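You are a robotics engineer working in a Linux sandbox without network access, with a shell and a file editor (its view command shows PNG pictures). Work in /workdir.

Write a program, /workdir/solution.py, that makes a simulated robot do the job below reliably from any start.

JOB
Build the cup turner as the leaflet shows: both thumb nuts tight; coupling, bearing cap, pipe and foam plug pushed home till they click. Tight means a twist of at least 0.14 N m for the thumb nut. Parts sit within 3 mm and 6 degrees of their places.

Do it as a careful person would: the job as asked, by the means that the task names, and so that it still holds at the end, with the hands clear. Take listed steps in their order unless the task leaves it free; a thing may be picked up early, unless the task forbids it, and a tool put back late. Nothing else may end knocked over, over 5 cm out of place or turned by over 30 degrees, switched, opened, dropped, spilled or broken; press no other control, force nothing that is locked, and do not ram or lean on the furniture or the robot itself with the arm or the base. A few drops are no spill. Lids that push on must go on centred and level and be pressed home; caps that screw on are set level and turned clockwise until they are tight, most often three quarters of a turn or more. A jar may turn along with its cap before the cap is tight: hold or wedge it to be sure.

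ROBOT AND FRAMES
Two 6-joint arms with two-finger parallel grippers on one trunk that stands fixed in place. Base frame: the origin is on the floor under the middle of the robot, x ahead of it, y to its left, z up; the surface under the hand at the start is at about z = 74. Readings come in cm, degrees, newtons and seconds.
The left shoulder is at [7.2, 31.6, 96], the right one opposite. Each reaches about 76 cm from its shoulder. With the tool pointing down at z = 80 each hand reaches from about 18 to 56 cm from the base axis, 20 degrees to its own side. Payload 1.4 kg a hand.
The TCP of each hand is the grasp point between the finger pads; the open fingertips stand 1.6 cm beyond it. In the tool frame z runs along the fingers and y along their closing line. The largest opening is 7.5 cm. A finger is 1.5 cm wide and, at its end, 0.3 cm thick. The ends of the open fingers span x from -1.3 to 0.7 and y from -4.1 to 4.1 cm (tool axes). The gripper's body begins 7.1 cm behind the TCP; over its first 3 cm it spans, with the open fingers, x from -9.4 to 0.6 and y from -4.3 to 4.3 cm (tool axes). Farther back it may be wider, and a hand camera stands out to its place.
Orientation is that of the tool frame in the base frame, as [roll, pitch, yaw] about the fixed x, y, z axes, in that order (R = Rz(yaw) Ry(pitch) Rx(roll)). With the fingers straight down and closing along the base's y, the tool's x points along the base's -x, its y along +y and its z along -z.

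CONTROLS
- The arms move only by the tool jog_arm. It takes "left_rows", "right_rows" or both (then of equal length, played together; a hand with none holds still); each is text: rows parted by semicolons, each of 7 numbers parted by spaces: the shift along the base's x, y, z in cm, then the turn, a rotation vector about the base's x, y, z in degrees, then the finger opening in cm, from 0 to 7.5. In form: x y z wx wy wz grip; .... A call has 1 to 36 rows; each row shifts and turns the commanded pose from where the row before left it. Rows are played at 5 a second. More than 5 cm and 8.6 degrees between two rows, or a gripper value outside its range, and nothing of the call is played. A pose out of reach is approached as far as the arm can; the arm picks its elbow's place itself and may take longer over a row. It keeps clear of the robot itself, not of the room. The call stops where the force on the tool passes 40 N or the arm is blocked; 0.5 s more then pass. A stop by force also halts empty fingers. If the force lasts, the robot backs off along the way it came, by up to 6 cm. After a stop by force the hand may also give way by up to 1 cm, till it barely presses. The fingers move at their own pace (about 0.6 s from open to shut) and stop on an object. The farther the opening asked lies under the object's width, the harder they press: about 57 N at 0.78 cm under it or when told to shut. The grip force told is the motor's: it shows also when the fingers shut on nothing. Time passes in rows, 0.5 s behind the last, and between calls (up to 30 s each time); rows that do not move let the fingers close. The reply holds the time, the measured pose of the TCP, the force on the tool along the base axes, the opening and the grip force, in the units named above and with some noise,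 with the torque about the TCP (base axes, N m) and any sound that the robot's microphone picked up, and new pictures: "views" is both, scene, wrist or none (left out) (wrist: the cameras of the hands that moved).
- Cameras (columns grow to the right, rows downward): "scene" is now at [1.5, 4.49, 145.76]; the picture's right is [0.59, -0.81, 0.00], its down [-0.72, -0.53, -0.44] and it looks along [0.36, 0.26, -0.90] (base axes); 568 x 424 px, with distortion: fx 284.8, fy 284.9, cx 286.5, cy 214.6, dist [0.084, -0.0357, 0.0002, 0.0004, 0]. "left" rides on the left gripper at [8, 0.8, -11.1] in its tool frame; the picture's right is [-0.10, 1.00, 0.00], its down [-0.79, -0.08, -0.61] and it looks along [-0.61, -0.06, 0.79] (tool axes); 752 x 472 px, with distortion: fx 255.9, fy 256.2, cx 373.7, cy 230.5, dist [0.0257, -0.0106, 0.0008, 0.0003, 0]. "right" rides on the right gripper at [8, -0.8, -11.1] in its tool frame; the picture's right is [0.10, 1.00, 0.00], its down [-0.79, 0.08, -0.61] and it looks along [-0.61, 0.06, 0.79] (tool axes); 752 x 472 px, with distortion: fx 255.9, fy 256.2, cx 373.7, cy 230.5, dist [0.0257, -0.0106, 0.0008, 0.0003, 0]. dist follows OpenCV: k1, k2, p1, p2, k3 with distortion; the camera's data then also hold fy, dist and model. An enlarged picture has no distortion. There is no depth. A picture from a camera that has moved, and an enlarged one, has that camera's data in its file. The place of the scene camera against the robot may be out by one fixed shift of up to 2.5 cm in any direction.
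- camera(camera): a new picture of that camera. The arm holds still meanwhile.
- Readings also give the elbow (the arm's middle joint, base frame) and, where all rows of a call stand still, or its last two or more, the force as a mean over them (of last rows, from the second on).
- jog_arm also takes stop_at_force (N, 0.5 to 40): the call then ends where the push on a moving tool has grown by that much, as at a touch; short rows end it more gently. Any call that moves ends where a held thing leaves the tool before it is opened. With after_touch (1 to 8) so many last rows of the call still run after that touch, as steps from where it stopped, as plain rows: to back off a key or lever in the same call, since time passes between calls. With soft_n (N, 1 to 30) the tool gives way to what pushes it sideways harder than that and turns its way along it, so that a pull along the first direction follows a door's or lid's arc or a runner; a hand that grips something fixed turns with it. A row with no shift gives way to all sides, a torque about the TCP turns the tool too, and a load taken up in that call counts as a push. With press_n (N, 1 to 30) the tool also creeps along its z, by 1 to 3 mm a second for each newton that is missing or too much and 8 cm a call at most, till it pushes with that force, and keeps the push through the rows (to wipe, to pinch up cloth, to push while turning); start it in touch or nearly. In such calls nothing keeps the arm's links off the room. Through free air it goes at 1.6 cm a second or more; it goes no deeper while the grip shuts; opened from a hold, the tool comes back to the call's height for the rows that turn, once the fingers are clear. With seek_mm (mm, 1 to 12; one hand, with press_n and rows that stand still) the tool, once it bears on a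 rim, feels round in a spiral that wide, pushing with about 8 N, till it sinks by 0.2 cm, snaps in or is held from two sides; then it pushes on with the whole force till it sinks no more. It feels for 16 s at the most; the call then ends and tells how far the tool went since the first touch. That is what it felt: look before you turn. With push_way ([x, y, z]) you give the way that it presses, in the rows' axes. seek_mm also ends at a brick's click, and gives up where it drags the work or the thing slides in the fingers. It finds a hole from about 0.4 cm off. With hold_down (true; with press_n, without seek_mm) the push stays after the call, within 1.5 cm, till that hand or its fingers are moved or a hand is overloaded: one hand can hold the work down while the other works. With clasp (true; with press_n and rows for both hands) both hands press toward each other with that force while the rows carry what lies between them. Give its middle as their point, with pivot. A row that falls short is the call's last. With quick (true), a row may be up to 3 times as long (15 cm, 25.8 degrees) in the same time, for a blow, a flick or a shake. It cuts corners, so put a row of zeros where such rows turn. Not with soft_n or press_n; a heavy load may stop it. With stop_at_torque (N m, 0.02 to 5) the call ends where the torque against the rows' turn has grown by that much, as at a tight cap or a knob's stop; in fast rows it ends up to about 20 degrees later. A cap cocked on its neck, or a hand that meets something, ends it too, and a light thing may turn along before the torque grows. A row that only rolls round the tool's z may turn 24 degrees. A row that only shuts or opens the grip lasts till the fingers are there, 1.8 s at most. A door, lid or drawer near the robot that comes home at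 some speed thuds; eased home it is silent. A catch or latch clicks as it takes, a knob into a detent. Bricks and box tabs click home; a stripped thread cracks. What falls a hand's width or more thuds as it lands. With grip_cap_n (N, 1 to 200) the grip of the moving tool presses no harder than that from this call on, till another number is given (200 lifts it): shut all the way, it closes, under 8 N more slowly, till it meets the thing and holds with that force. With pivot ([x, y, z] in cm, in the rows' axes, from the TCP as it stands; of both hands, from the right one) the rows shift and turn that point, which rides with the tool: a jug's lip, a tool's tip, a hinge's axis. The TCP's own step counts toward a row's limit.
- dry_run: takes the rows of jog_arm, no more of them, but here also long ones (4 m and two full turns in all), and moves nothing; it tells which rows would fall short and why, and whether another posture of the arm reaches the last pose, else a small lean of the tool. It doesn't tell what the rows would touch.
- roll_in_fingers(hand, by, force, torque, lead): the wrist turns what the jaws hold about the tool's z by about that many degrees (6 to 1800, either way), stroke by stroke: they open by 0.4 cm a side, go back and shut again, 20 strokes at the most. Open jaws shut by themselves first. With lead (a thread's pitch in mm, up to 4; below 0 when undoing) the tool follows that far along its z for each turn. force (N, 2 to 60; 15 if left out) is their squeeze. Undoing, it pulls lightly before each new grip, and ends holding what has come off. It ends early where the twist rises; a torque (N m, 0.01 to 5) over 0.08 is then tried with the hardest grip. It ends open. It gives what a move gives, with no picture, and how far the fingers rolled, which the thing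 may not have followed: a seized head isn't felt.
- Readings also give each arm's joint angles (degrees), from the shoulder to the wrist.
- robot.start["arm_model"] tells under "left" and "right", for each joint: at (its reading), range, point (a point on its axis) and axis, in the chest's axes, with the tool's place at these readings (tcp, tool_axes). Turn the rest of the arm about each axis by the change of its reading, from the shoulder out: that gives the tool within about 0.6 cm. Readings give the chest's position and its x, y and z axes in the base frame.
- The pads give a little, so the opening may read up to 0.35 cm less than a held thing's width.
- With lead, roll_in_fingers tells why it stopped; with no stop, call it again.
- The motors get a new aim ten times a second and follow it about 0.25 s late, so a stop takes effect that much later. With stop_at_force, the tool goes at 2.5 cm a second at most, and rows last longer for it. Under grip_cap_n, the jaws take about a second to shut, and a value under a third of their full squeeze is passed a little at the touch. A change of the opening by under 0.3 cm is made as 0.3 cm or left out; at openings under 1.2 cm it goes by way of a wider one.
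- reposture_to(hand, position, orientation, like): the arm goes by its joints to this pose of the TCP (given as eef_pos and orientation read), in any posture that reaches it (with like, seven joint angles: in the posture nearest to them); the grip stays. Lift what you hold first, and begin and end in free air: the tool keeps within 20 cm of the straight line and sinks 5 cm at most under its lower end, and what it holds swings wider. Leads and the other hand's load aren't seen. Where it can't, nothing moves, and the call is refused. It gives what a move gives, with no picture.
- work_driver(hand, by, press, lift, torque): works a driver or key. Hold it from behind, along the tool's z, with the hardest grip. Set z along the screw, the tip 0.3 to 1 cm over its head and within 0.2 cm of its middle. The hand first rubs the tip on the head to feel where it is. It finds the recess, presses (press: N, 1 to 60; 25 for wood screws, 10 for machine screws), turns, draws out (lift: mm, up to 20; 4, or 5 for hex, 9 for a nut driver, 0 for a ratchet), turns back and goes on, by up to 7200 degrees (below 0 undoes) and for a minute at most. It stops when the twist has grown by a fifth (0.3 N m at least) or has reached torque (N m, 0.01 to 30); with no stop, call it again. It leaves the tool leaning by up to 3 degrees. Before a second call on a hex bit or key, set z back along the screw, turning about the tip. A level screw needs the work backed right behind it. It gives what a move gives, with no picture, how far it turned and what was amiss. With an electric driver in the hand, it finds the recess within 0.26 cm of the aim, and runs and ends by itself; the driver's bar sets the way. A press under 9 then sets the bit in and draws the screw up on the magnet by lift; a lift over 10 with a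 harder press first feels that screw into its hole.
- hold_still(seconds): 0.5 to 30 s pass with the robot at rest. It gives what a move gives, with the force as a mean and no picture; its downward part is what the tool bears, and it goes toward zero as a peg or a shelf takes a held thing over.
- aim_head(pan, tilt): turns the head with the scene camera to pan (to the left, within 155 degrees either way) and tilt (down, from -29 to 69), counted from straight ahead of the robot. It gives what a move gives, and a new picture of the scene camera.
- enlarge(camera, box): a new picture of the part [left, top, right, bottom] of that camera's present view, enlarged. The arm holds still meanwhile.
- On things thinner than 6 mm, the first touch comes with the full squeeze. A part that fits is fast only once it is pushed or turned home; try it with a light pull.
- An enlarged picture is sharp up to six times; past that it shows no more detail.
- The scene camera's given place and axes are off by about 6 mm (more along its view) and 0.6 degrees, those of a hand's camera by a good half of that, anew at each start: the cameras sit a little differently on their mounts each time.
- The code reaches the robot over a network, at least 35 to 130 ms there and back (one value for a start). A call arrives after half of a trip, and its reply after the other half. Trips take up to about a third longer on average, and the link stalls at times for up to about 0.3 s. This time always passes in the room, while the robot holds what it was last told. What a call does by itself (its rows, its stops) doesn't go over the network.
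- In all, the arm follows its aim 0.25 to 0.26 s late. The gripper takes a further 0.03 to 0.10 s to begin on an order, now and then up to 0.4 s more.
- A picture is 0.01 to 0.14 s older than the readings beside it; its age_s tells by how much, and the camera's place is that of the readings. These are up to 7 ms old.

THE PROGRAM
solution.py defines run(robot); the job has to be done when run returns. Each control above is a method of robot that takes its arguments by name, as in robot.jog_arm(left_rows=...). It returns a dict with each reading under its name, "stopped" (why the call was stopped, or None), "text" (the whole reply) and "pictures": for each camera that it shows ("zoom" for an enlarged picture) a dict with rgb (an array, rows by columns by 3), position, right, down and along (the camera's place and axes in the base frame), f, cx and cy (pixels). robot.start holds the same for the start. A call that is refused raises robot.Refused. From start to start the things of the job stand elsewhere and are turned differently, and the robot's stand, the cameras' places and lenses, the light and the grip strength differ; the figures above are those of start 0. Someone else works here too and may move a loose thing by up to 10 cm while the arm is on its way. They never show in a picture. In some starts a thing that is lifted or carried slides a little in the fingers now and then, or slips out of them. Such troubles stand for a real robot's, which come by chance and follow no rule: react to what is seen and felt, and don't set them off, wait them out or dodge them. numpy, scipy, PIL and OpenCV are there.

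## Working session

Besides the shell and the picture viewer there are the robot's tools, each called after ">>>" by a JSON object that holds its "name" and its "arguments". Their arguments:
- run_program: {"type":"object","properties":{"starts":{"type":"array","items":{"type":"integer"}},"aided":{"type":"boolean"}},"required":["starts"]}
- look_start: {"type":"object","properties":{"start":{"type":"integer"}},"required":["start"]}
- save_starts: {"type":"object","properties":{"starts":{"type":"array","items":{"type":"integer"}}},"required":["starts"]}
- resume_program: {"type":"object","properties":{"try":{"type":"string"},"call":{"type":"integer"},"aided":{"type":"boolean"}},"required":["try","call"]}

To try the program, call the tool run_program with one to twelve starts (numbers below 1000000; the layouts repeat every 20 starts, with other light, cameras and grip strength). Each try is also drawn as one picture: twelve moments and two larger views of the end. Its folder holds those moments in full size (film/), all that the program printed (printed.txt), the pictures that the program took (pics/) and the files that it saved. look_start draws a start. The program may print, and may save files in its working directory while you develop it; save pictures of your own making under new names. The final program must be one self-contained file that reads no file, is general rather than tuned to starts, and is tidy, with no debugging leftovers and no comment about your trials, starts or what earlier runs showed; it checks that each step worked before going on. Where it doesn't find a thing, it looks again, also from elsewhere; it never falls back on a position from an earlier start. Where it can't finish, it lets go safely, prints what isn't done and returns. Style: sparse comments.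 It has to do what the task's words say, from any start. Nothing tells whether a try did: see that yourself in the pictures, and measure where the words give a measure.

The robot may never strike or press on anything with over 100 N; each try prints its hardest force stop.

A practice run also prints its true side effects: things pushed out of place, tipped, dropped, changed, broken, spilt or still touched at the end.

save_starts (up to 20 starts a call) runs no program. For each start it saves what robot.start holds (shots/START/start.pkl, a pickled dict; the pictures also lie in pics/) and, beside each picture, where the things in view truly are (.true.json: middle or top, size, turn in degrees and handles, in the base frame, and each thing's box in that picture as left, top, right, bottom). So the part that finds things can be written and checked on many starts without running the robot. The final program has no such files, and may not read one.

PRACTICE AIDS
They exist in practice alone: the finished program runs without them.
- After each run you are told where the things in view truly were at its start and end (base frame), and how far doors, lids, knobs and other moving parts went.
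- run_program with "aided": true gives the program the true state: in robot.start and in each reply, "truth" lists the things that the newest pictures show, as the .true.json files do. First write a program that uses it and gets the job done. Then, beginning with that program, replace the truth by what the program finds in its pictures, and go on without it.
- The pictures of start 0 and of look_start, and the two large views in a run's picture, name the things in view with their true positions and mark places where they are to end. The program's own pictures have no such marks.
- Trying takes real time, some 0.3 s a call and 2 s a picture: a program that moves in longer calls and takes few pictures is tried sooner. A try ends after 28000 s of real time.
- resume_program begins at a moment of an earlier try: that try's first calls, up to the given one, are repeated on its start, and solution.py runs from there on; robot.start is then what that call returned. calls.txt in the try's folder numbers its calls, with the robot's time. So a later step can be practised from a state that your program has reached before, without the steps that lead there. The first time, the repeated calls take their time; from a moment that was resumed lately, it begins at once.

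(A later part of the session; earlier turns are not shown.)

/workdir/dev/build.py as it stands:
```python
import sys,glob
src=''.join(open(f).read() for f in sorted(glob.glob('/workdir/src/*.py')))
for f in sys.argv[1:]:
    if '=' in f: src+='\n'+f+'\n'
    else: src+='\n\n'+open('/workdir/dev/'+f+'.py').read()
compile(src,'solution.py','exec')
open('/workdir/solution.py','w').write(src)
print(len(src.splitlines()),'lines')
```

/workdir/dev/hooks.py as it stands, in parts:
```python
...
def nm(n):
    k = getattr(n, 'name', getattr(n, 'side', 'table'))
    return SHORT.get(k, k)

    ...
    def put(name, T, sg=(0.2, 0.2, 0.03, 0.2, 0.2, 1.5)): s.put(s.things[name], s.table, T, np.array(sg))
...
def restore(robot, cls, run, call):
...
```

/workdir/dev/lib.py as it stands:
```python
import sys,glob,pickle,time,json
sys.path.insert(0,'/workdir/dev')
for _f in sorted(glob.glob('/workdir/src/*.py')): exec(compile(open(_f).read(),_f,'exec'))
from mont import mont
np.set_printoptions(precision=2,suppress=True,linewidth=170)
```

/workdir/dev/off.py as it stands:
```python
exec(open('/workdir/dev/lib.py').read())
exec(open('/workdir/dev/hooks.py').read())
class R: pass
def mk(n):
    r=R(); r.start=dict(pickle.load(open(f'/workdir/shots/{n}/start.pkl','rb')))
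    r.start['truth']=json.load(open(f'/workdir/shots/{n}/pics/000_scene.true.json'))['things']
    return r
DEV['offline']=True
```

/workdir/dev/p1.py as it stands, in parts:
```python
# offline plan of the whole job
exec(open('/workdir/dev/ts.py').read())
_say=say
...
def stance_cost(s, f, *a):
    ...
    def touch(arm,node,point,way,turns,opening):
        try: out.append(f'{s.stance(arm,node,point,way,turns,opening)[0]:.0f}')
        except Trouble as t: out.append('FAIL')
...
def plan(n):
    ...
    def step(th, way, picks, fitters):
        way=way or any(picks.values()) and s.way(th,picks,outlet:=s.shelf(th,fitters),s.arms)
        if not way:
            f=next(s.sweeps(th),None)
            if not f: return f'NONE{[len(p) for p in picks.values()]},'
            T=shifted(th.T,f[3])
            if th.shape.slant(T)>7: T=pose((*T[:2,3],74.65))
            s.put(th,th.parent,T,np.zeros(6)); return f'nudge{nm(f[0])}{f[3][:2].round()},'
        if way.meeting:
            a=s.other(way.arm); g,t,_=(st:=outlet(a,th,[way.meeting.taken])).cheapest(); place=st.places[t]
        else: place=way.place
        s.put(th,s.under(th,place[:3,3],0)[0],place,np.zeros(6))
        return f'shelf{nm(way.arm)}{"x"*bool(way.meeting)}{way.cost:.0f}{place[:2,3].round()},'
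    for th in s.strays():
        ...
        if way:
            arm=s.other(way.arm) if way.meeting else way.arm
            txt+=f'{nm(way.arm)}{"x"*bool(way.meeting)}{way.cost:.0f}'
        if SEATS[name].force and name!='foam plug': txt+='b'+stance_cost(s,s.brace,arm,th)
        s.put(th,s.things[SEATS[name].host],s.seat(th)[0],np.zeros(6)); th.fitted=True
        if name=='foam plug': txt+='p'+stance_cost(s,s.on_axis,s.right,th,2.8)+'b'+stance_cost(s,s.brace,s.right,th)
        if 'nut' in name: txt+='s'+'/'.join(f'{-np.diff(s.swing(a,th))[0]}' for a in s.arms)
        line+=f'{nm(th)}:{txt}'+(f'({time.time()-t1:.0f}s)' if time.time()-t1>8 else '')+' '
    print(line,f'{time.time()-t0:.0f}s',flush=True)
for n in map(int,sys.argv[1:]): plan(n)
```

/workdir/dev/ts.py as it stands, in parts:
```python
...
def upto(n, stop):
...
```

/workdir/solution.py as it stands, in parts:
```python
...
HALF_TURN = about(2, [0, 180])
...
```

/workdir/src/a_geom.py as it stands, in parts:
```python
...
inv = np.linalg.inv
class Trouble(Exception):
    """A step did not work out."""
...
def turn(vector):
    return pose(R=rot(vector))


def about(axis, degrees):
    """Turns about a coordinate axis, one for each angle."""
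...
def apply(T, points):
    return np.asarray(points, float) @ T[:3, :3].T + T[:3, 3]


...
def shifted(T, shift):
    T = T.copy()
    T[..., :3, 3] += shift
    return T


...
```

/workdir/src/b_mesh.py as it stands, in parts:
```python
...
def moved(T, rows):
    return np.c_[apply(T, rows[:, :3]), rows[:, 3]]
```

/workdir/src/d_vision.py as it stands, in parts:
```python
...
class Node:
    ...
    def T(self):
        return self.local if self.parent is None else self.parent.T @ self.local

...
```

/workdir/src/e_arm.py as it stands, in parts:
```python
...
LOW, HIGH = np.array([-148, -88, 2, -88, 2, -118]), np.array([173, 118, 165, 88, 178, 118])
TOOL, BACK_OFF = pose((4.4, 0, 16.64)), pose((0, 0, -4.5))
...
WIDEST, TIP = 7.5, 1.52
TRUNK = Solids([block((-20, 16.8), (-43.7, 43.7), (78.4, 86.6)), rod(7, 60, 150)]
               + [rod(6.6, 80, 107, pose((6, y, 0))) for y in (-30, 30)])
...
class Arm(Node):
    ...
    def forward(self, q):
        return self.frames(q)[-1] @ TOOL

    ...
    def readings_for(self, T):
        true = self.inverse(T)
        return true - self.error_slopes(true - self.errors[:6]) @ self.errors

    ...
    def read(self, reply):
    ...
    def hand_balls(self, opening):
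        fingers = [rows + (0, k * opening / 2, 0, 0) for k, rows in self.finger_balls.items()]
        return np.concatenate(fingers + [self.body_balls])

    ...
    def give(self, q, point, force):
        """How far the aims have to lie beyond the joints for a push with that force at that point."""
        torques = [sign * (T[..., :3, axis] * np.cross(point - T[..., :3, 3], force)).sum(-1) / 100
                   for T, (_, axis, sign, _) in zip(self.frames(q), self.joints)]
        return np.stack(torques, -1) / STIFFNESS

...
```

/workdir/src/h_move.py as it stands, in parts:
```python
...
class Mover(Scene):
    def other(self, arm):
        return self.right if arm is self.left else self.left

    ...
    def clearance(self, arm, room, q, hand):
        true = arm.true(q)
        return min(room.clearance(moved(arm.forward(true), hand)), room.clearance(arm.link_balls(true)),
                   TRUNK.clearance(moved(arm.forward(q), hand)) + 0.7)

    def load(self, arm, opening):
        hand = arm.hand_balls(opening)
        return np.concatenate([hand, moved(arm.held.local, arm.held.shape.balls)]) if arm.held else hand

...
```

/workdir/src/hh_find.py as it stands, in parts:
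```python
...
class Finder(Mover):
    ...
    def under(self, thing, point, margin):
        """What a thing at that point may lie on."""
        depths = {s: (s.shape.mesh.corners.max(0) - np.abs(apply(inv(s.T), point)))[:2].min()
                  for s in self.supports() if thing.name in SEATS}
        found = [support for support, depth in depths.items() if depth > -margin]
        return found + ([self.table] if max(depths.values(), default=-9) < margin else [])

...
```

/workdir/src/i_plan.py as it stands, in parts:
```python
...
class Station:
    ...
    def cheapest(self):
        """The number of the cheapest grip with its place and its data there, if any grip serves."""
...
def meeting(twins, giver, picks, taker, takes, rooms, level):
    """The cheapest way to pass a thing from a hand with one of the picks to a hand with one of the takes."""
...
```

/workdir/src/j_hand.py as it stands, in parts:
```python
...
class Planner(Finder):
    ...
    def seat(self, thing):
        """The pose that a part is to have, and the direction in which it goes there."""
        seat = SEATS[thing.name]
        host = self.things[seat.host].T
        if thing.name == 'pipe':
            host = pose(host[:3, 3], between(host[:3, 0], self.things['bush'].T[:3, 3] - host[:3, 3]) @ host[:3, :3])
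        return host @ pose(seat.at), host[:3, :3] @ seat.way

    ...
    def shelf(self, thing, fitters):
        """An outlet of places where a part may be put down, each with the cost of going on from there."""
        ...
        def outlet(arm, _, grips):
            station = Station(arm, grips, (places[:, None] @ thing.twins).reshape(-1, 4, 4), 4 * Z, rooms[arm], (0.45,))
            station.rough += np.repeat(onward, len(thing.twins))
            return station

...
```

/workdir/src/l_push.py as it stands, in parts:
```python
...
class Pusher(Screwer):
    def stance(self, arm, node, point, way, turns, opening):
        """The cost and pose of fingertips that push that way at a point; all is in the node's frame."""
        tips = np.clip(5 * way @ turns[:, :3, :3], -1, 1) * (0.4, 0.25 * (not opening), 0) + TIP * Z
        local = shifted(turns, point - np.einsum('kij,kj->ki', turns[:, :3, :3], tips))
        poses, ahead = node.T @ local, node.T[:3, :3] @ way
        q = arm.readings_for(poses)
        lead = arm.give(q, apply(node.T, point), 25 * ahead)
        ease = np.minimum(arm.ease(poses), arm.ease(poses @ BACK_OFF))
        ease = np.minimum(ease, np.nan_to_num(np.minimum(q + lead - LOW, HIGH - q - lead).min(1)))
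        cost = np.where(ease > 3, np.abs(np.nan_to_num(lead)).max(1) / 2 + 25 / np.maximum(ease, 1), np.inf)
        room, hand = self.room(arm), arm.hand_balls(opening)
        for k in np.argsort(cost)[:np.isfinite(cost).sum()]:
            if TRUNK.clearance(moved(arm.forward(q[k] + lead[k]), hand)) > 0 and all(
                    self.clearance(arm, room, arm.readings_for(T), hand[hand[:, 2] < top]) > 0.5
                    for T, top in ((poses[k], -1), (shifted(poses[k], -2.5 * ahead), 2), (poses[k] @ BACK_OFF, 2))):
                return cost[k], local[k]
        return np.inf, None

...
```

```bash
cd /workdir; sed -n 262,345p src/j_hand.py; cat src/i_plan.py; cat dev/ts.py
```

```text
            giver.held, giver.exit = None, -4.5 * giver.T[:3, 2]
            self.fingers(giver, giver.width + 0.8)
            self.leave(giver)
            self.park(giver)

    def put_down(self, arm, thing, T, opening):
        support = self.under(thing, T[:3, 3], 0)[0]
        local = inv(support.T) @ T

        def above(height):
            return shifted(support.T @ local, height * Z) @ inv(thing.local)

        self.travel(arm, above(4))
        self.check_hold(arm)
        arm.exit = 4 * Z
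        self.slide(arm, above(0.8), 0.7)
        self.feed(arm, above(-0.25), -2 * Z)
        self.let_go(arm, opening)
        self.deposit(thing, support, support.T @ local, (0.3, 0.3, 0.04, 0.5, 0.5, 3), arm)
        self.leave(arm)
        self.expect(thing, self.picture(arm.side))

    def nudge(self, thing):
        """Pushes a part that no grip gets at to a place where one does."""
        found = not isinstance(thing.parent, Arm) and not thing.fitted and next(self.sweeps(thing), None)
        if not found:
            raise Trouble(f'no grip is found for the {thing.name}')
        arm, T, opening, shift = found
        say('nudge', thing.name, arm.side, shift, T[:3, 2], opening)
        local = inv(thing.T) @ T
        self.park(self.other(arm))
        self.travel(arm, shifted(T, 4 * Z), opening)
        self.expect(thing, self.picture(arm.side))
        arm.exit = 4 * Z
        self.slide(arm, shifted(thing.T @ local, 0.8 * Z), 0.7)
        self.settle(arm, thing.T @ local, 0.15)
        self.slide(arm, shifted(thing.T @ local, shift + 0.7 * unit(shift)), 0.5)
        self.slide(arm, shifted(arm.T, -unit(shift)), 0.5)
        self.deposit(thing, thing.parent, shifted(thing.T, shift), (0.8, 0.8, 0.1, 1, 1, 10), arm)
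        thing.doubtful = True
        self.leave(arm)

    def locate(self, thing):
        if not self.confirm(thing):
            self.search([thing], thing.middle() if thing.parent else None)
        if not thing.known:
            raise Trouble(f'the {thing.name} is not found')

    def advance(self, thing, picks, fitters, way=None):
        """Takes the next step of a way; without one, the part is laid down or pushed for a new grip."""
        way = way or any(picks.values()) and self.way(thing, picks, self.shelf(thing, fitters), self.arms)
        if not way:
            self.nudge(thing)
        elif way.arm.held is not thing:
            self.pick_up(way.arm, thing, way.pick)
        elif way.meeting:
            self.hand_over(way.arm, thing, way.meeting)
        else:
            self.put_down(way.arm, thing, way.place, way.opening)

    def make_way(self, thing):
        """Moves a loose part aside if the work would shut it in."""
        for _ in range(8):
            if not isinstance(thing.parent, Arm) and thing.known and self.handy(thing):
                return
            if thing.known and not thing.doubtful:
                self.advance(thing, {arm: self.picks(arm, thing) for arm in self.arms}, self.arms)
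            self.locate(thing)

    def fetch(self, thing, fitters):
        """Brings a part to just before its seat; tells the arm that holds it, and its place and opening there."""
        for _ in range(10):
            self.locate(thing)
            picks = {arm: self.picks(arm, thing) for arm in self.arms}
            way = self.way(thing, picks, self.target, fitters)
            if way and way.arm.held is thing and not way.meeting:
                twin = inv(self.seat(thing)[0]) @ way.place
                self.park(self.other(way.arm))
                self.travel(way.arm, self.offered(thing, twin, SEATS[thing.name].gates[0] + 2))
                if self.check_hold(way.arm, self.things['base']):
                    return way.arm, twin, way.opening
            else:
                self.advance(thing, picks, fitters, way)
        raise Trouble(f'no grip is found for the {thing.name}')


# ---------------------------------------------------------------- choosing grips

class Station:
    """Where an arm may grip a thing that stands at one of the places, and that comes or leaves by the shift way."""

    def __init__(self, arm, grips, places, way, room, margins, push=None):
        self.arm, self.grips, self.places, self.room = arm, grips, places, room
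        self.way, self.margins = way, margins
        self.poses = self.places @ np.array([grip.T for grip in self.grips]).reshape(-1, 1, 4, 4)
        self.rough = np.full(self.poses.shape[:2], np.inf)
        down = self.poses[..., 2, 2] < 0.3
        poses = self.poses[down]
        ease = np.min([arm.ease(P) for P in (poses, shifted(poses, way), poses @ BACK_OFF)], 0)
        cost = (angle(poses[:, :3, 2], -Z) / 35) ** 2 + 14 / np.maximum(ease, 1)
        if push is not None:
            cost += np.abs(arm.give(arm.readings_for(poses), poses[:, :3, 3], push)).max(1) / 4
        self.rough[down] = np.where(ease > 3.5, cost, np.inf)

    def check(self, g, t):
        """The added cost of a tight place, and the opening that fits there."""
        arm, P = self.arm, self.poses[g, t]
        poses = np.array([P, P @ pose((0, 0, -1.5)), P @ BACK_OFF, shifted(P, self.way / 2), shifted(P, self.way)])
        for k, margin in enumerate(self.margins):
            opening = min(self.grips[g].width + 2 * margin, WIDEST)
            hand, least = arm.hand_balls(opening), np.inf
            for T in poses:
                least = min(least, self.room.clearance(moved(T, hand), 1.5))
                if least < 0.1:
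                    break
            else:
                least = min(least, self.room.clearance(arm.link_balls(arm.inverse(P)), 2.5) - 1,
                            *(TRUNK.clearance(moved(T, hand)) for T in arm.forward(arm.readings_for(poses[::2]))))
            if least >= 0.1:
                return 0.45 / (least + 0.1) + 0.8 * k, opening
        return np.inf, None

    def serve(self, g):
        """The best place for one grip, and the grip with its cost and opening there."""
        place, grip = None, self.grips[g]._replace(cost=np.inf)
        for t in np.argsort(self.rough[g])[:12]:
            cost = self.grips[g].cost + self.rough[g, t]
            if cost + 0.3 >= grip.cost:
                break
            extra, opening = self.check(g, t)
            if cost + extra < grip.cost:
                place, grip = t, grip._replace(cost=cost + extra, opening=opening)
        return place, grip

    def offers(self):
        return [(place, grip) for place, grip in map(self.serve, range(len(self.grips))) if place is not None]

    def cheapest(self):
        """The number of the cheapest grip with its place and its data there, if any grip serves."""
        found = None, None, Grip(None, None, np.inf)
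        bounds = [grip.cost + rough.min(initial=np.inf) + 0.3 for grip, rough in zip(self.grips, self.rough)]
        for g in np.argsort(bounds):
            if bounds[g] >= found[2].cost:
                break
            found = min(found, (g, *self.serve(g)), key=lambda entry: entry[2].cost)
        return found


Meeting = namedtuple('Meeting', 'cost given taken T')
SPINS = np.array([pose(R=R) for R in Rotation.random(3000, random_state=0).as_matrix()])
VENUES = np.array(list(itertools.product((32, 39, 46), (-10, 0, 10, 20), (13, 18, 24))))


def hand_gap(giver, given, taker, taken):
    """The least distance between two hands while one takes a thing over from the other."""
    held, hand, least = giver.outline(given.width + 0.8), taker.hand_balls(taken.opening), np.inf
    for back, away in ((0, 0), (1.5, 0), (4.5, 0), (0, 1.5), (0, 4.5)):
        least = min(least, held.clearance(moved(pose(away * Z) @ inv(given.T) @ taken.T @ pose(-back * Z), hand), 1))
        if least < 0.15:
            break
    return least


def venue(hands, level):
    """The cost and pose of a thing at which two hands, each given as arm, grip and room, can hold it together."""
    cost = sum((angle(SPINS[:, :3, :3] @ grip.T[:3, 2], (0.3, 0.65 * arm.sign, -0.7)) / 45) ** 2 for arm, grip, _ in hands)
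    spins = np.argsort(cost)[:200]
    poses = shifted(np.repeat(SPINS[spins, None], len(VENUES), 1), VENUES + level * Z).reshape(-1, 4, 4)
    cost = (cost[spins, None] + VENUES[:, 2] / 6 + np.abs(VENUES[:, 0] - 40) / 10).ravel()
    for arm, grip, _ in hands:
        ease = np.minimum(arm.ease(poses @ grip.T), arm.ease(poses @ grip.T @ BACK_OFF))
        cost += np.where(ease > 6, 14 / np.maximum(ease, 1), np.inf)
    for k in np.argsort(cost)[:min(np.isfinite(cost).sum(), 60)]:
        gaps = []
        for (arm, grip, room), (other, opposite, _) in (hands, hands[::-1]):
            T, links = poses[k] @ grip.T @ pose(-2 * Z), Solids(other.link_blocks(other.inverse(poses[k] @ opposite.T)))
            rows = np.concatenate([moved(T, arm.hand_balls(grip.width + 1)), arm.link_balls(arm.inverse(T))])
            gaps += [room.clearance(rows), links.clearance(rows), TRUNK.clearance(moved(T, arm.body_balls))]
        if min(gaps) > 2.5:
            return cost[k], poses[k]
    return np.inf, None


def meeting(twins, giver, picks, taker, takes, rooms, level):
    """The cheapest way to pass a thing from a hand with one of the picks to a hand with one of the takes."""
    takes = [grip._replace(T=twin @ grip.T, opening=min(grip.width + 1.3, WIDEST)) for grip in takes for twin in twins]
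    best, tried = Meeting(np.inf, None, None, None), 0
    if not picks or not takes:
        return best
    spreads = angle(np.array([grip.T[:3, 2] for grip in picks])[:, None], np.array([grip.T[:3, 2] for grip in takes]))
    costs = np.add.outer([grip.cost for grip in picks], [grip.cost for grip in takes]) + ((spreads - 105) / 60) ** 2
    costs[spreads < 55] = np.inf
    for i, j in zip(*np.unravel_index(np.argsort(costs, axis=None)[:6000], costs.shape)):
        if costs[i, j] + 5 >= best.cost or tried > 40:
            break
        least = hand_gap(giver, picks[i], taker, takes[j])
        if least >= 0.15 and costs[i, j] + 0.6 / least + 4.4 < best.cost:
            tried += 1
            cost, T = venue([(giver, picks[i], rooms[giver]), (taker, takes[j], rooms[taker])], level)
            best = min(best, Meeting(costs[i, j] + 0.6 / least + cost, picks[i], takes[j], T), key=lambda m: m.cost)
    return best
# offline scenes from the truth
exec(open('/workdir/dev/off.py').read())
def truth_scene(n, cls=None):
    d = [p for p in sorted(glob.glob(f'/workdir/runs/03[5-7]_start{n}')) if os.path.exists(p + '/survey.pkl')][-1]
    r = R(); r.start = pickle.load(open(d + '/start.pkl', 'rb'))
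    s = (cls or Builder)(r); from_truth(s)
    tr = {}
    for t in r.start['truth']: tr.setdefault(t['name'], []).append(t)
    s.things['first board'].kit, s.things['second board'].kit = (KITS[0], SAME), (KITS[1], SAME)
    sg = np.array((0.2, 0.2, 0.05, 0.5, 0.5, 1.5))
    t = tr['bearing cap'][0]
    s.put(s.things['bearing cap'], s.table, pose(t['centre'], rot(t['yaw'] * Z) @ rot((t['tilt'] if t['tilt'] < 170 else 0) * Y)), sg)
    for n_, m, k in (('first nut', 'thumb nut', 0), ('second nut', 'thumb nut', 1)):
        t = tr[m][k]; s.put(s.things[n_], s.table, pose(t['centre'], rot(t['yaw'] * Z) @ rot(t['tilt'] * Y)), sg)
    s.put(s.things['leaflet'], s.table, pose((s.front() + 35, s.things['base'].T[1, 3], 74), rot(-90 * Z)), sg)
    for t in s.things.values():
        if t.name in SEATS:
            sup = s.under(t, t.T[:3, 3], 0)[0]; s.put(t, sup, t.T, sg)
            if 'nut' in t.name and sup is s.table:
                B = s.things['first board']; d = Solids(carried(B.shape.blocks, B.T)).clearance(moved(t.T, t.shape.balls))
                if d < 0: s.put(t, sup, shifted(t.T, d * Y), sg)
    for a in s.arms:
        a.q = np.array([-88.0, -25, 112, 70, 90, 0]); a.correct(a.errors, 0)
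    return s
def plan_view(s, label='', extra=()):
    k = 5; im = np.full((70 * k, 130 * k, 3), 255, np.uint8)
    px = lambda p: np.c_[(90 - p[:, 1]) * k, (80 - p[:, 0]) * k].round().astype(np.int32)
    for x in range(10, 80, 10): cv2.line(im, (0, (80 - x) * k), (999, (80 - x) * k), (225,) * 3); cv2.putText(im, str(x), (0, (80 - x) * k), 0, 0.35, (0, 0, 0))
    for y in range(-40, 91, 10): cv2.line(im, ((90 - y) * k, 0), ((90 - y) * k, 999), (225,) * 3); cv2.putText(im, str(y), ((90 - y) * k, 10), 0, 0.35, (0, 0, 0))
    for t in s.known():
        h = cv2.convexHull(px(t.corners())); cv2.polylines(im, [h], True, (0, 0, 160) if t.name == 'base' else (60, 60, 60), 1)
        cv2.putText(im, nm(t), tuple(px(t.middle()[None])[0].tolist()), 0, 0.35, (200, 0, 0))
    b = s.things['base']; cv2.circle(im, tuple(px(apply(b.T, [(-11.5, 0, 0)]))[0].tolist()), 4, (0, 0, 200), -1)
    for P in extra: cv2.polylines(im, [px(P)], True, (0, 160, 0), 1)
    cv2.putText(im, label, (30, 30), 0, 0.7, (0, 0, 0), 2)
    return im
def upto(n, stop):
    s = truth_scene(n); b = s.base
    for k in range(3):
        m = s.base_move()
        if not m: break
        b.local = inv(s.table.T) @ m[2]
    for name in SEATS:
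        if name == stop: break
        th = s.things[name]; s.put(th, s.things[SEATS[name].host], s.seat(th)[0], np.zeros(6)); th.fitted = True
    return s
```

```bash
cd /workdir; export OMP_NUM_THREADS=1 OPENBLAS_NUM_THREADS=1
cat > dev/p2.py <<'E'
# offline: cap press, cap flip, foam press on all layouts
exec(open('/workdir/dev/ts.py').read())
def say(*a): pass
def cost(s, f, *a):
    out=[]
    def touch(arms,node,point,way,turns,opening):
        out.append('/'.join(f'{s.stance(arm,node,point,way,turns,opening)[0]:.0f}' for arm in arms))
        if all(x=='inf' for x in out[-1].split('/')): raise Trouble('x')
    s.touch=touch
    with contextlib.suppress(Trouble): f(*a)
    return ','.join(out)
for n in map(int,sys.argv[1:]):
    t0=time.time(); s=upto(n,'pipe'); cap=s.things['bearing cap']; line=f'{n} top '+cost(s,s.on_top,cap,0)
    cap.local, cap.twins = cap.local @ turn(180 * Y), HALF_TURN
    for k in range(3):
        picks={a:s.picks(a,cap) for a in s.arms}; line+=f' picks{[len(p) for p in picks.values()]}'
        way=s.way(cap,picks,s.target,s.arms)
        if way: line+=f' {nm(way.arm)}{"x"*bool(way.meeting)}{way.cost:.0f}'; break
        way=any(picks.values()) and s.way(cap,picks,outlet:=s.shelf(cap,s.arms),s.arms)
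        if not way: line+=' NONE'; break
        if way.meeting:
            a=s.other(way.arm); g,t,_=(st:=outlet(a,cap,[way.meeting.taken])).cheapest(); place=st.places[t]
        else: place=way.place
        s.put(cap,s.under(cap,place[:3,3],0)[0],place,np.zeros(6)); cap.fitted=False
        line+=f' shelf{nm(way.arm)}{"x"*bool(way.meeting)}{way.cost:.0f} up{place[2,2]:.0f}'
    print(line,f'{time.time()-t0:.0f}s',flush=True)
E
python dev/build.py hooks t8 "RESUME=('046_start29',535)" MAXT=4 MAXS=3000; cat dev/off.py; timeout 550 python dev/p2.py 0 1 2 3 4 5 6 7 8 9 10 11 12 13 14 15 16 17 18 19
```

```text
2885 lines
exec(open('/workdir/dev/lib.py').read())
exec(open('/workdir/dev/hooks.py').read())
class R: pass
def mk(n):
    r=R(); r.start=dict(pickle.load(open(f'/workdir/shots/{n}/start.pkl','rb')))
    r.start['truth']=json.load(open(f'/workdir/shots/{n}/pics/000_scene.true.json'))['things']
    return r
DEV['offline']=True
0 top 4/inf picks[32, 0] shelfLx23 up1 picks[6, 13] L7 7s
1 top 4/7 picks[36, 26] Lx17 20s
2 top 4/7 picks[32, 25] Rx17 13s
3 top 4/inf picks[34, 10] Rx19 10s
4 top 4/inf picks[33, 0] shelfLx24 up1 picks[4, 17] L8 11s
5 top 4/inf picks[34, 12] Rx16 6s
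6 top 4/inf picks[36, 0] shelfLx19 up1 picks[22, 40] L5 18s
7 top 4/inf picks[30, 2] shelfLx18 up1 picks[23, 40] L4 17s
8 top 4/inf picks[34, 40] Rx16 14s
9 top 4/inf picks[36, 6] Rx18 4s
10 top 4/8 picks[34, 20] Rx17 13s
11 top 4/inf picks[34, 17] Rx16 10s
12 top 4/inf picks[35, 6] Rx18 7s
13 top 4/inf picks[40, 20] Rx18 5s
14 top 4/inf picks[33, 0] shelfLx19 up1 picks[24, 37] L4 12s
15 top 4/inf picks[42, 22] Rx17 5s
16 top 4/inf picks[44, 28] Rx17 15s
17 top 4/inf picks[32, 0] shelfLx19 up1 picks[32, 40] L4 14s
18 top 4/inf picks[34, 0] shelfLx24 up1 picks[3, 11] L8 7s
19 top 4/inf picks[34, 6] Rx18 5s
```

>>> {"name": "resume_program", "arguments": {"try": "046_start29", "call": 535}}

```text
start 29: the program ran to its end; ended at 1555 s after 96 calls; force stops 0; side effects: none; picture: runs/051_start29/film.png
truly, at the start (base frame, cm): turner base middle [39.4, 25.4, 75.0], turned -79.0 degrees; motor upright middle [36.2, 64.4, 81.0], turned -88.0 degrees; pipe upright middle [36.4, 57.4, 80.0], turned -88.0 degrees; drip tray middle [25.9, -4.9, 76.7], turned -92.0 degrees; geared motor middle [36.8, 49.3, 79.0], turned 97.0 degrees; clamp bar middle [19.3, 64.8, 76.4], turned -170.0 degrees; bearing bush middle [35.7, -13.6, 77.6], turned 176.0 degrees; thumb nut middle [25.3, 65.3, 76.4], turned 6.0 degrees; thumb nut middle [34.3, 43.5, 75.1], turned 2.0 degrees; shaft coupling middle [35.9, -6.6, 77.1], turned 89.0 degrees; bearing cap middle [46.4, 57.7, 74.6], turned -143.0 degrees; banded pipe middle [43.9, -5.3, 76.8], turned 176.0 degrees; green foam plug middle [36.1, 1.6, 78.6], turned -92.0 degrees; motor parts board middle [30.5, 56.2, 75.4], turned -88.0 degrees; pipe parts board middle [34.4, -5.1, 75.0], turned -92.0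 degrees; purple t-shirt middle [35.1, -44.0, 76.8], its own corners (two of the hem, then the upper outer ends) [[33.3, -50.3, 74.2], [42.0, -47.4, 74.2], [44.7, -44.4, 74.1], [26.9, -48.4, 74.1]], the middle of its top edge [37.2, -34.0, 74.2], 20% lying open
truly, at the end (base frame, cm): turner base middle [39.4, 25.5, 75.0], turned -79.0 degrees; motor upright middle [37.1, 36.7, 81.3], turned -79.0 degrees; pipe upright middle [39.3, 25.9, 80.3], turned -79.0 degrees; drip tray middle [41.1, 17.1, 76.6], turned -79.0 degrees; geared motor middle [37.3, 36.0, 83.6], turned 23.0 degrees; clamp bar middle [37.1, 36.8, 86.6], turned 101.0 degrees; bearing bush middle [39.3, 25.9, 83.6], turned -169.0 degrees; thumb nut middle [33.5, 36.1, 87.8], turned -61.0 degrees; thumb nut middle [40.8, 37.4, 87.8], turned 158.0 degrees; shaft coupling middle [37.8, 33.4, 83.6], turned 78.0 degrees; bearing cap middle [39.3, 25.9, 85.9], turned 101.0 degrees; banded pipe middle [43.9, -5.3, 76.8], turned -168.0 degrees; green foam plug middle [36.1, 1.6, 78.7], turned 1.0 degrees; cup turner leaflet middle [63.3, 31.4, 87.3], turned -79.0 degrees; pipe parts board middle [34.4, -5.1, 75.0], turned -92.0 degrees; motor parts board middle [30.5, 56.2, 75.4], turned -88.0 degrees
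t=1555 done: 9 troubles: ['599:no hand can push on the bearing cap', '600:no hand can push on the bearing cap', '629:no hand can push on the bearing cap', '630:no hand can push on the bearing cap', '631:no hand can push on the bearing cap']
ll
    if len(DEV.get('troubles', [])) > globals().get('MAXT', 3) or DEV['t'] > globals().get('MAXS', 2500): raise RuntimeError('dev stop')
                                                                                                          ^^^^^^^^^^^^^^^^^^^^^^^^^^^^^^
RuntimeError: dev stop

done 308s real, cpu 52
```

```bash
cd /workdir; cat dev/sec.sh; dev/sec.sh 051_start29 535 640 200
```

```text
#!/bin/bash
# usage: sec.sh run from to [width] ; log lines between two call numbers, without picture lines unless P=1
awk -v A=$2 -v B=$3 -v W=${4:-170} -v P=${P:-0} '/^\[[0-9]+ /{ n=substr($1,2)+0; if (n>=A && n<=B && $0 !~ /CHECKPOINT (inspect|holes)|refit|solution.py|\] stroke|\] back|\] tighten/ && (P || $0 !~ / pic[0-9]+ /)) print substr($0,1,W) }' /workdir/runs/$1/log.txt | sed 's/; the commanded pose is now the measured one//; s/  */ /g'
[535 0s] resumed [-0.13 -0.27 0.29 -0.24 -0.01 0.05]
[535 0s] resumed [-0.34 0.14 0.02 0.03 -0.4 -0.22]
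[535 0s] CHECKPOINT bearing cap
[538 1333s] inspect bearing cap [ 0.7 0.25 -0.67] ((54.26 1.13 table 89 0) (38.17 0.94 table 3 3) (11.13 0.66 table 17 17) (9.79 0.67 table 89 19))
[541 1339s] inspect bearing cap [ 0.37 0.64 -0.67] ((110.70 1.20 table 89 1) (83.92 1.07 table 7 7) (24.57 0.73 table 23 23) (18.67 0.69 table 90 19))
[541 1339s] ways bearing cap target (8 0) ()
[541 1339s] ways bearing cap outlet (8 0) ((27.90 left True))
[551 1367s] gripped bearing cap 1.40 1.33 [-0.05 -0.05 -0.18 -0.19 0.24 -0.2 ]
[552 1369s] lifted [ 3.9 1.6 -0.2] [-0.04 0.01 0.41 -0.44 0.02 0.25]
[553 1370s] ways bearing cap target (1 0) ()
[553 1370s] ways bearing cap outlet (1 0) ((22.06 left True))
[556 1388s] hold [-0.01 -0.01 -0.02 -0.07 0.35 -0.01] -0.04
[565 1408s] gripped bearing cap 1.20 1.08 [ 0.02 -0.12 -0.04 -0.37 -0.03 -0.08]
[568 1420s] ways bearing cap target (0 1) ((13.49 right True))
[570 1427s] hold [-0.19 0.03 0.04 -0.23 -0.67 -0.22] -0.03
[579 1447s] gripped bearing cap 1.20 1.05 [ 0.06 -0.07 0.14 -0.12 -0.1 0.09]
[582 1456s] ways bearing cap target (1 0) ((2.85 left False))
[584 1463s] hold [ 0.02 0. 0.01 0.48 0.16 -0.21] 0.00
[594 1486s] try 0 [0. 0. 0.] 1.28
[595 1489s] fed 0.13 [-1.3 -0.3 1.9] [0.01 0.02 0.13]
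[599 1493s] bearing cap sits [ 0.06 0. -0.04 -0.63 -0.16 0.03]
[599 1493s] TROUBLE no hand can push on the bearing cap
[600 1496s] TROUBLE no hand can push on the bearing cap
[601 1498s] ways bearing cap target (70 12) ((4.72 left False) (18.03 right False))
[611 1521s] gripped bearing cap 1.20 1.05 [ 0.01 -0.03 -0.01 -0.03 -0.03 -0.05]
[612 1523s] lifted [-0.1 0. -0.6] [-0.03 0.05 0.98 0.05 0.22 0.11]
[613 1524s] ways bearing cap target (1 0) ((2.75 left False))
[615 1525s] hold [ 0.03 0.01 -0.02 0.33 -0.27 -0.24] 0.00
[624 1544s] try 0 [0. 0. 0.] 1.28
[625 1547s] fed 0.12 [0.9 0.4 1.7] [-0.04 0.06 0.12]
[629 1551s] bearing cap sits [ 0.03 -0.01 -0.02 -0.09 0.14 -0.5 ]
[629 1551s] TROUBLE no hand can push on the bearing cap
[630 1554s] TROUBLE no hand can push on the bearing cap
[631 1555s] TROUBLE no hand can push on the bearing cap
[631 1555s] touch(self.arms, cap, (aside, 0, 0.7), -Z, turns, 0)
```

```bash
cd /workdir; export OMP_NUM_THREADS=1 OPENBLAS_NUM_THREADS=1
cat > dev/e5.py <<'E'
exec(open('/workdir/dev/ts.py').read())
for s in (restore(None, Builder, '051_start29', 535), upto(9,'bearing cap')):
  cap=s.things['bearing cap']
  for short in (0,0.13):
    s.put(cap,s.things['pipe upright'],shifted(s.seat(cap)[0],short*Z),np.zeros(6))
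    turns = np.array([a @ turn(180 * Y) @ b for a in about(0, np.arange(-28, 29, 4)) for b in HALF_TURN])
    print(cap.T[:3,3], [s.stance(a,cap,(0,0,0.7),-Z,turns,0)[0] for a in s.arms])
  arm=s.left; way=-Z; opening=0; point=(0,0,0.7); node=cap
  tips = np.clip(5 * way @ turns[:, :3, :3], -1, 1) * (0.4, 0.25 * (not opening), 0) + TIP * Z
  local = shifted(turns, point - np.einsum('kij,kj->ki', turns[:, :3, :3], tips))
  poses, ahead = node.T @ local, node.T[:3, :3] @ way
  q = arm.readings_for(poses)
  lead = arm.give(q, apply(node.T, point), 25 * ahead)
  ease = np.minimum(arm.ease(poses), arm.ease(poses @ BACK_OFF))
  ease2 = np.minimum(ease, np.nan_to_num(np.minimum(q + lead - LOW, HIGH - q - lead).min(1)))
  room, hand = s.room(arm), arm.hand_balls(opening)
  for k in range(len(poses)):
    if ease[k]>0: print(k, f'{ease[k]:.0f} {ease2[k]:.0f}', q[k].round(), lead[k].round(), round(TRUNK.clearance(moved(arm.forward(q[k] + lead[k]), hand)),1), [round(s.clearance(arm, room, arm.readings_for(T), hand[hand[:, 2] < top]),2) for T, top in ((poses[k], -1), (shifted(poses[k], -2.5 * ahead), 2), (poses[k] @ BACK_OFF, 2))])
E
python dev/e5.py
```

```text
[39.59 26.7  85.23] [np.float64(4.21461934144852), inf]
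[39.59 26.7  85.36] [np.float64(4.2312378923416265), inf]
7 1 1 [ -2.  31.  90.  76.  86. 100.] [ 0.  6.  3. -8.  6.  1.] 3.0 [np.float64(2.31), np.float64(2.5), 3.0]
8 5 5 [ 11.  32.  88.  73.  84. -67.] [ 0.  6.  3. -9. -4. -2.] 3.0 [np.float64(2.42), np.float64(2.5), 3.0]
9 7 7 [ -2.  27.  95.  71.  87. 100.] [ 0.  6.  4. -6.  6.  1.] 3.0 [np.float64(2.38), np.float64(2.5), 3.0]
10 10 10 [ 11.  28.  92.  68.  85. -66.] [ 0.  6.  3. -6. -5. -1.] 3.0 [np.float64(2.47), np.float64(2.49), 3.0]
11 12 12 [ -2.  23. 100.  66.  87. 101.] [ 0.  6.  4. -3.  6.  1.] 3.0 [np.float64(2.43), np.float64(2.49), 3.0]
12 15 15 [ 12.  25.  97.  63.  87. -65.] [ 0.  6.  4. -4. -5. -1.] 3.0 [np.float64(2.52), np.float64(2.49), 3.0]
13 17 17 [ -2.  20. 104.  61.  88. 101.] [ 0.  6.  4. -1.  6.  0.] 3.0 [np.float64(2.48), np.float64(2.49), 3.0]
14 20 20 [ 13.  22. 101.  58.  88. -65.] [ 0.  6.  4. -2. -6. -0.] 3.0 [np.float64(2.53), np.float64(2.5), 3.0]
15 17 17 [ -1.  16. 109.  56.  89. 101.] [0. 6. 4. 1. 6. 0.] 3.0 [np.float64(2.53), np.float64(2.5), 3.0]
16 25 25 [ 14.  19. 106.  53.  90. -64.] [ 0.  6.  4. -0. -7.  0.] 3.0 [np.float64(2.48), np.float64(2.49), 3.0]
17 16 16 [ -1.  13. 113.  51.  89. 102.] [ 0.  6.  5.  4.  5. -0.] 3.0 [np.float64(2.52), np.float64(2.49), 3.0]
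18 30 30 [ 15.  16. 110.  48.  92. -63.] [ 0.  6.  4.  2. -7.  1.] 3.0 [np.float64(2.43), np.float64(2.49), 3.0]
19 16 16 [ -0.  10. 118.  46.  90. 102.] [ 0.  6.  5.  6.  5. -1.] 3.0 [np.float64(2.47), np.float64(2.49), 3.0]
20 35 35 [ 15.  13. 114.  43.  94. -63.] [ 0.  6.  5.  4. -8.  1.] 3.0 [np.float64(2.38), np.float64(2.5), 3.0]
21 15 15 [  0.   7. 122.  41.  91. 102.] [ 0.  6.  5.  8.  4. -1.] 3.0 [np.float64(2.42), np.float64(2.5), 3.0]
22 40 40 [ 17.  10. 119.  38.  96. -62.] [ 0.  6.  5.  6. -9.  2.] 3.0 [np.float64(2.31), np.float64(2.5), 3.0]
23 15 15 [  1.   3. 127.  35.  92. 103.] [ 0.  6.  5. 11.  4. -1.] 3.0 [np.float64(2.34), np.float64(2.5), 3.0]
24 42 37 [ 18.   8. 123.  33.  98. -61.] [ 0.  6.  5.  8. -9.  2.] 3.0 [np.float64(2.22), np.float64(2.5), 3.0]
25 14 14 [  1.   1. 131.  30.  93. 103.] [ 0.  6.  6. 13.  3. -2.] 3.0 [np.float64(2.25), np.float64(2.5), 3.0]
26 38 33 [ 19.   5. 127.  28. 100. -61.] [  0.   6.   5.   9. -10.   3.] 3.0 [np.float64(2.13), np.float64(2.5), 3.0]
27 14 14 [  2.  -2. 135.  25.  94. 103.] [ 0.  6.  6. 15.  3. -2.] 3.0 [np.float64(2.15), np.float64(2.5), 3.0]
28 34 28 [ 20.   3. 131.  22. 102. -61.] [  0.   6.   5.  11. -11.   3.] 3.0 [np.float64(2.02), np.float64(2.5), 3.0]
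29 14 14 [  2.  -5. 140.  19.  95. 103.] [ 0.  6.  6. 18.  2. -2.] 3.0 [np.float64(2.04), np.float64(2.5), 3.0]
[39.3  25.89 85.8 ] [np.float64(3.9340119476120226), inf]
[39.3  25.89 85.93] [np.float64(3.9488631398834593), inf]
6 1 1 [ 11.  35.  84.  77.  84. -69.] [ -0.   6.   3. -11.  -3.  -2.] 3.0 [np.float64(2.34), np.float64(2.5), 3.0]
7 3 3 [-2. 30. 92. 75. 87. 99.] [-0.  6.  3. -8.  7.  2.] 3.0 [np.float64(2.31), np.float64(2.51), 3.0]
8 6 6 [ 12.  31.  89.  71.  85. -68.] [-0.  6.  3. -9. -4. -1.] 3.0 [np.float64(2.42), np.float64(2.5), 3.0]
9 8 8 [-1. 26. 97. 70. 88. 99.] [-0.  6.  3. -6.  7.  1.] 3.0 [np.float64(2.39), np.float64(2.5), 3.0]
10 12 12 [ 12.  28.  94.  66.  87. -67.] [-0.  6.  3. -7. -4. -1.] 3.0 [np.float64(2.47), np.float64(2.49), 3.0]
11 13 13 [ -1.  23. 101.  65.  89. 100.] [-0.  6.  4. -4.  7.  1.] 3.0 [np.float64(2.44), np.float64(2.49), 3.0]
12 17 17 [ 13.  24.  98.  62.  88. -66.] [-0.  6.  4. -5. -5. -0.] 3.0 [np.float64(2.52), np.float64(2.49), 3.0]
13 18 17 [ -1.  19. 106.  60.  89. 100.] [-0.  6.  4. -1.  6.  0.] 3.0 [np.float64(2.49), np.float64(2.49), 3.0]
14 22 22 [ 14.  21. 103.  57.  90. -65.] [-0.  6.  4. -3. -6. -0.] 3.0 [np.float64(2.54), np.float64(2.5), 3.0]
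15 17 17 [ -0.  16. 110.  55.  90. 101.] [-0.  6.  4.  1.  6.  0.] 3.0 [np.float64(2.54), np.float64(2.5), 3.0]
16 27 27 [ 15.  18. 107.  52.  92. -64.] [-0.  6.  4. -1. -6.  0.] 3.0 [np.float64(2.49), np.float64(2.49), 3.0]
17 17 17 [  0.  12. 114.  50.  91. 101.] [-0.  6.  5.  3.  6. -0.] 3.0 [np.float64(2.52), np.float64(2.49), 3.0]
18 31 31 [ 16.  15. 111.  47.  94. -64.] [-0.  6.  4.  1. -7.  1.] 3.0 [np.float64(2.44), np.float64(2.49), 3.0]
19 16 16 [  0.   9. 119.  45.  92. 101.] [-0.  6.  5.  6.  5. -1.] 3.0 [np.float64(2.47), np.float64(2.49), 3.0]
20 36 36 [ 17.  12. 115.  42.  96. -63.] [-0.  6.  5.  3. -8.  1.] 3.0 [np.float64(2.38), np.float64(2.5), 3.0]
21 16 16 [  1.   6. 123.  40.  92. 102.] [-0.  6.  5.  8.  5. -1.] 3.0 [np.float64(2.42), np.float64(2.5), 3.0]
22 41 41 [ 18.  10. 120.  37.  98. -62.] [-0.  6.  5.  5. -8.  2.] 3.0 [np.float64(2.31), np.float64(2.5), 3.0]
23 15 15 [  1.   3. 127.  34.  93. 102.] [-0.  6.  5. 10.  4. -2.] 3.0 [np.float64(2.34), np.float64(2.5), 3.0]
24 41 36 [ 19.   7. 124.  32. 100. -62.] [-0.  6.  5.  7. -9.  2.] 3.0 [np.float64(2.23), np.float64(2.5), 3.0]
25 15 15 [  2.  -0. 132.  29.  94. 102.] [-0.  6.  6. 13.  4. -2.] 3.0 [np.float64(2.26), np.float64(2.5), 3.0]
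26 37 32 [ 20.   5. 128.  27. 102. -61.] [ -0.   5.   5.   9. -10.   2.] 3.0 [np.float64(2.13), np.float64(2.5), 3.0]
27 15 15 [  3.  -3. 136.  24.  95. 102.] [-0.  6.  6. 15.  3. -2.] 3.0 [np.float64(2.16), np.float64(2.51), 3.0]
28 33 28 [ 21.   3. 132.  21. 104. -61.] [ -0.   5.   5.  11. -10.   3.] 3.0 [np.float64(2.02), np.float64(2.51), 3.0]
29 14 14 [  3.  -6. 140.  18.  97. 103.] [-0.  6.  6. 17.  3. -3.] 3.0 [np.float64(2.05), np.float64(2.51), 3.0]
```

```bash
cd /workdir; export OMP_NUM_THREADS=1 OPENBLAS_NUM_THREADS=1
cat > dev/e5.py <<'E'
exec(open('/workdir/dev/ts.py').read())
s=restore(None, Builder, '051_start29', 535)
V,_=pickle.load(open('/workdir/runs/051_start29/views.pkl','rb'))
v=V[-1]; print(v['q'], v['things']['bearing cap'], v['things']['pipe upright'])
cap=s.things['bearing cap']
s.put(cap,s.things['pipe upright'],s.things['pipe upright'].T@inv(v['things']['pipe upright'])@v['things']['bearing cap'],np.zeros(6))
turns = np.array([a @ turn(180 * Y) @ b for a in about(0, np.arange(-28, 29, 4)) for b in HALF_TURN])
print(cap.T[:3,3], [s.stance(a,cap,(0,0,0.7),-Z,turns,0)[0] for a in s.arms])
for a,q in zip(s.arms,v['q']): a.q=q
print(s.right.T)
print(cap.T[:3,3], [s.stance(a,cap,(0,0,0.7),-Z,turns,0)[0] for a in s.arms])
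E
python dev/e5.py; grep -n "def room" -A12 src/h_move.py; grep -n "def clearance" -A12 src/h_move.py;  grep -n "def park" -A22 src/h_move.py
```

```text
[array([ 3.82, 25.77, 88.84, 65.94, 90.08, 15.32]), array([ 52.35,  34.58,  75.36,  28.06,  71.61, -19.48])] [[ 0.2   0.98  0.02 39.62]
 [-0.98  0.2   0.   26.63]
 [-0.   -0.02  1.   85.31]
 [ 0.    0.    0.    1.  ]] [[ 0.21  0.98  0.02 39.43]
 [-0.98  0.21 -0.   26.65]
 [-0.   -0.02  1.   75.49]
 [ 0.    0.    0.    1.  ]]
[39.62 26.69 85.35] [np.float64(4.252334765893389), inf]
[[ -0.03   1.     0.01   7.1 ]
 [  0.89   0.03  -0.45 -51.27]
 [ -0.45  -0.    -0.89 104.34]
 [  0.     0.     0.     1.  ]]
[39.62 26.69 85.35] [np.float64(4.252334765893389), inf]
73:    def room(self, arm, without=(), extra=()):
74-        """What an arm has to keep clear of."""
75-        blocks = self.clutter((arm.held, *without)) + carried([block((-30, 60), (-150, 150), (-10, 0))], self.table.T)
76-        if not all(self.things[name].known for name in HOLDERS):
77-            blocks.append(block((10, 150), (-150, 150), (70, 88)))
78-        if self.other(arm) not in without:
79-            blocks += self.other(arm).blocks()
80-        return Solids(blocks + list(extra))
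81-
82-    def clearance(self, arm, room, q, hand):
83-        true = arm.true(q)
84-        return min(room.clearance(moved(arm.forward(true), hand)), room.clearance(arm.link_balls(true)),
85-                   TRUNK.clearance(moved(arm.forward(q), hand)) + 0.7)
82:    def clearance(self, arm, room, q, hand):
83-        true = arm.true(q)
84-        return min(room.clearance(moved(arm.forward(true), hand)), room.clearance(arm.link_balls(true)),
85-                   TRUNK.clearance(moved(arm.forward(q), hand)) + 0.7)
86-
87-    def load(self, arm, opening):
88-        hand = arm.hand_balls(opening)
89-        return np.concatenate([hand, moved(arm.held.local, arm.held.shape.balls)]) if arm.held else hand
90-
91-    def route(self, arm, goal, opening):
92-        """Joint readings that lead to the goal with room to spare."""
93-        room, hand, random = self.room(arm), self.load(arm, opening), self.belief.random
94-        ends = [(arm.forward(q)[:3, 3], self.clearance(arm, room, q, hand)) for q in (arm.q, goal)]
134:    def park(self, arm):
135-        goal = np.array([-88.0, -25, 112, 70, 90, 0])
136-        if np.abs(arm.q - goal).max() > 4 and not arm.held:
137-            self.travel(arm, goal)
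```

```bash
cd /workdir; export OMP_NUM_THREADS=1 OPENBLAS_NUM_THREADS=1
sed -i 's/for a,q in zip(s.arms,v\[.q.\]): a.q=q/for a,q in zip(s.arms,v["q"]): a.q=q; a.correct(a.errors,0)/' dev/e5.py; python dev/e5.py | tail -6; grep -n "def stance" -A3 solution.py; sed -n '/TROUBLE no hand/,+3p' runs/051_start29/log.txt | head; grep -n "def blocks" -A8 src/e_arm.py
```

```text
[39.62 26.69 85.35] [np.float64(4.252334765893389), inf]
[[-0.13 -0.98  0.15 36.38]
 [-0.67  0.19  0.72 17.05]
 [-0.73 -0.01 -0.68 94.69]
 [ 0.    0.    0.    1.  ]]
[39.62 26.69 85.35] [inf, inf]
2337:    def stance(self, arm, node, point, way, turns, opening):
2338-        """The cost and pose of fingertips that push that way at a point; all is in the node's frame."""
2339-        tips = np.clip(5 * way @ turns[:, :3, :3], -1, 1) * (0.4, 0.25 * (not opening), 0) + TIP * Z
2340-        local = shifted(turns, point - np.einsum('kij,kj->ki', turns[:, :3, :3], tips))
[599 1493s] TROUBLE no hand can push on the bearing cap
[600 1496s] TROUBLE no hand can push on the bearing cap
[601 1498s] ways bearing cap target (70 12) ((4.72 left False) (18.03 right False))
[605 1510s]   pic121 left x1.0 0.7s base:0.70/225(0.07) leaflet:0.85/90(0.14) B1:0.83/60(0.16) B2:0.93/127(0.15) PU:0.62/37(0.07) MU:0.75/66(0.08) motor:0.58/47(0.08) pipe:0.82/92(0.18) foam:0.77/133(0.13) coup:0.78/62(0.07) bush:0.85/49(0.08) tray:0.68/160(0.09) cap:0.80/80(0.12) bar:0.76/88(0.08) n1:0.72/48(0.09) n2:0.72/76(0.06) L:0.80/145
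[629 1551s] TROUBLE no hand can push on the bearing cap
[630 1554s] TROUBLE no hand can push on the bearing cap
[631 1555s] TROUBLE no hand can push on the bearing cap
[631 1555s] touch(self.arms, cap, (aside, 0, 0.7), -Z, turns, 0)
167:    def blocks(self):
168-        return carried(self.hand_blocks(self.opening), self.T) + self.link_blocks(self.true(self.q))
169-
170-    def line(self, T, pace=1.0, start=None):
171-        """Joint readings along a straight move to the pose T, in steps of about pace."""
172-        start = self.T if start is None else start
173-        step = gap(start, T)
174-        n = int(max(norm(step[:3]), norm(step[3:]) / 2.5) / pace) + 1
175-        return self.readings_for(np.array([nudged(start, step * (k + 1) / n) for k in range(n)]))
```

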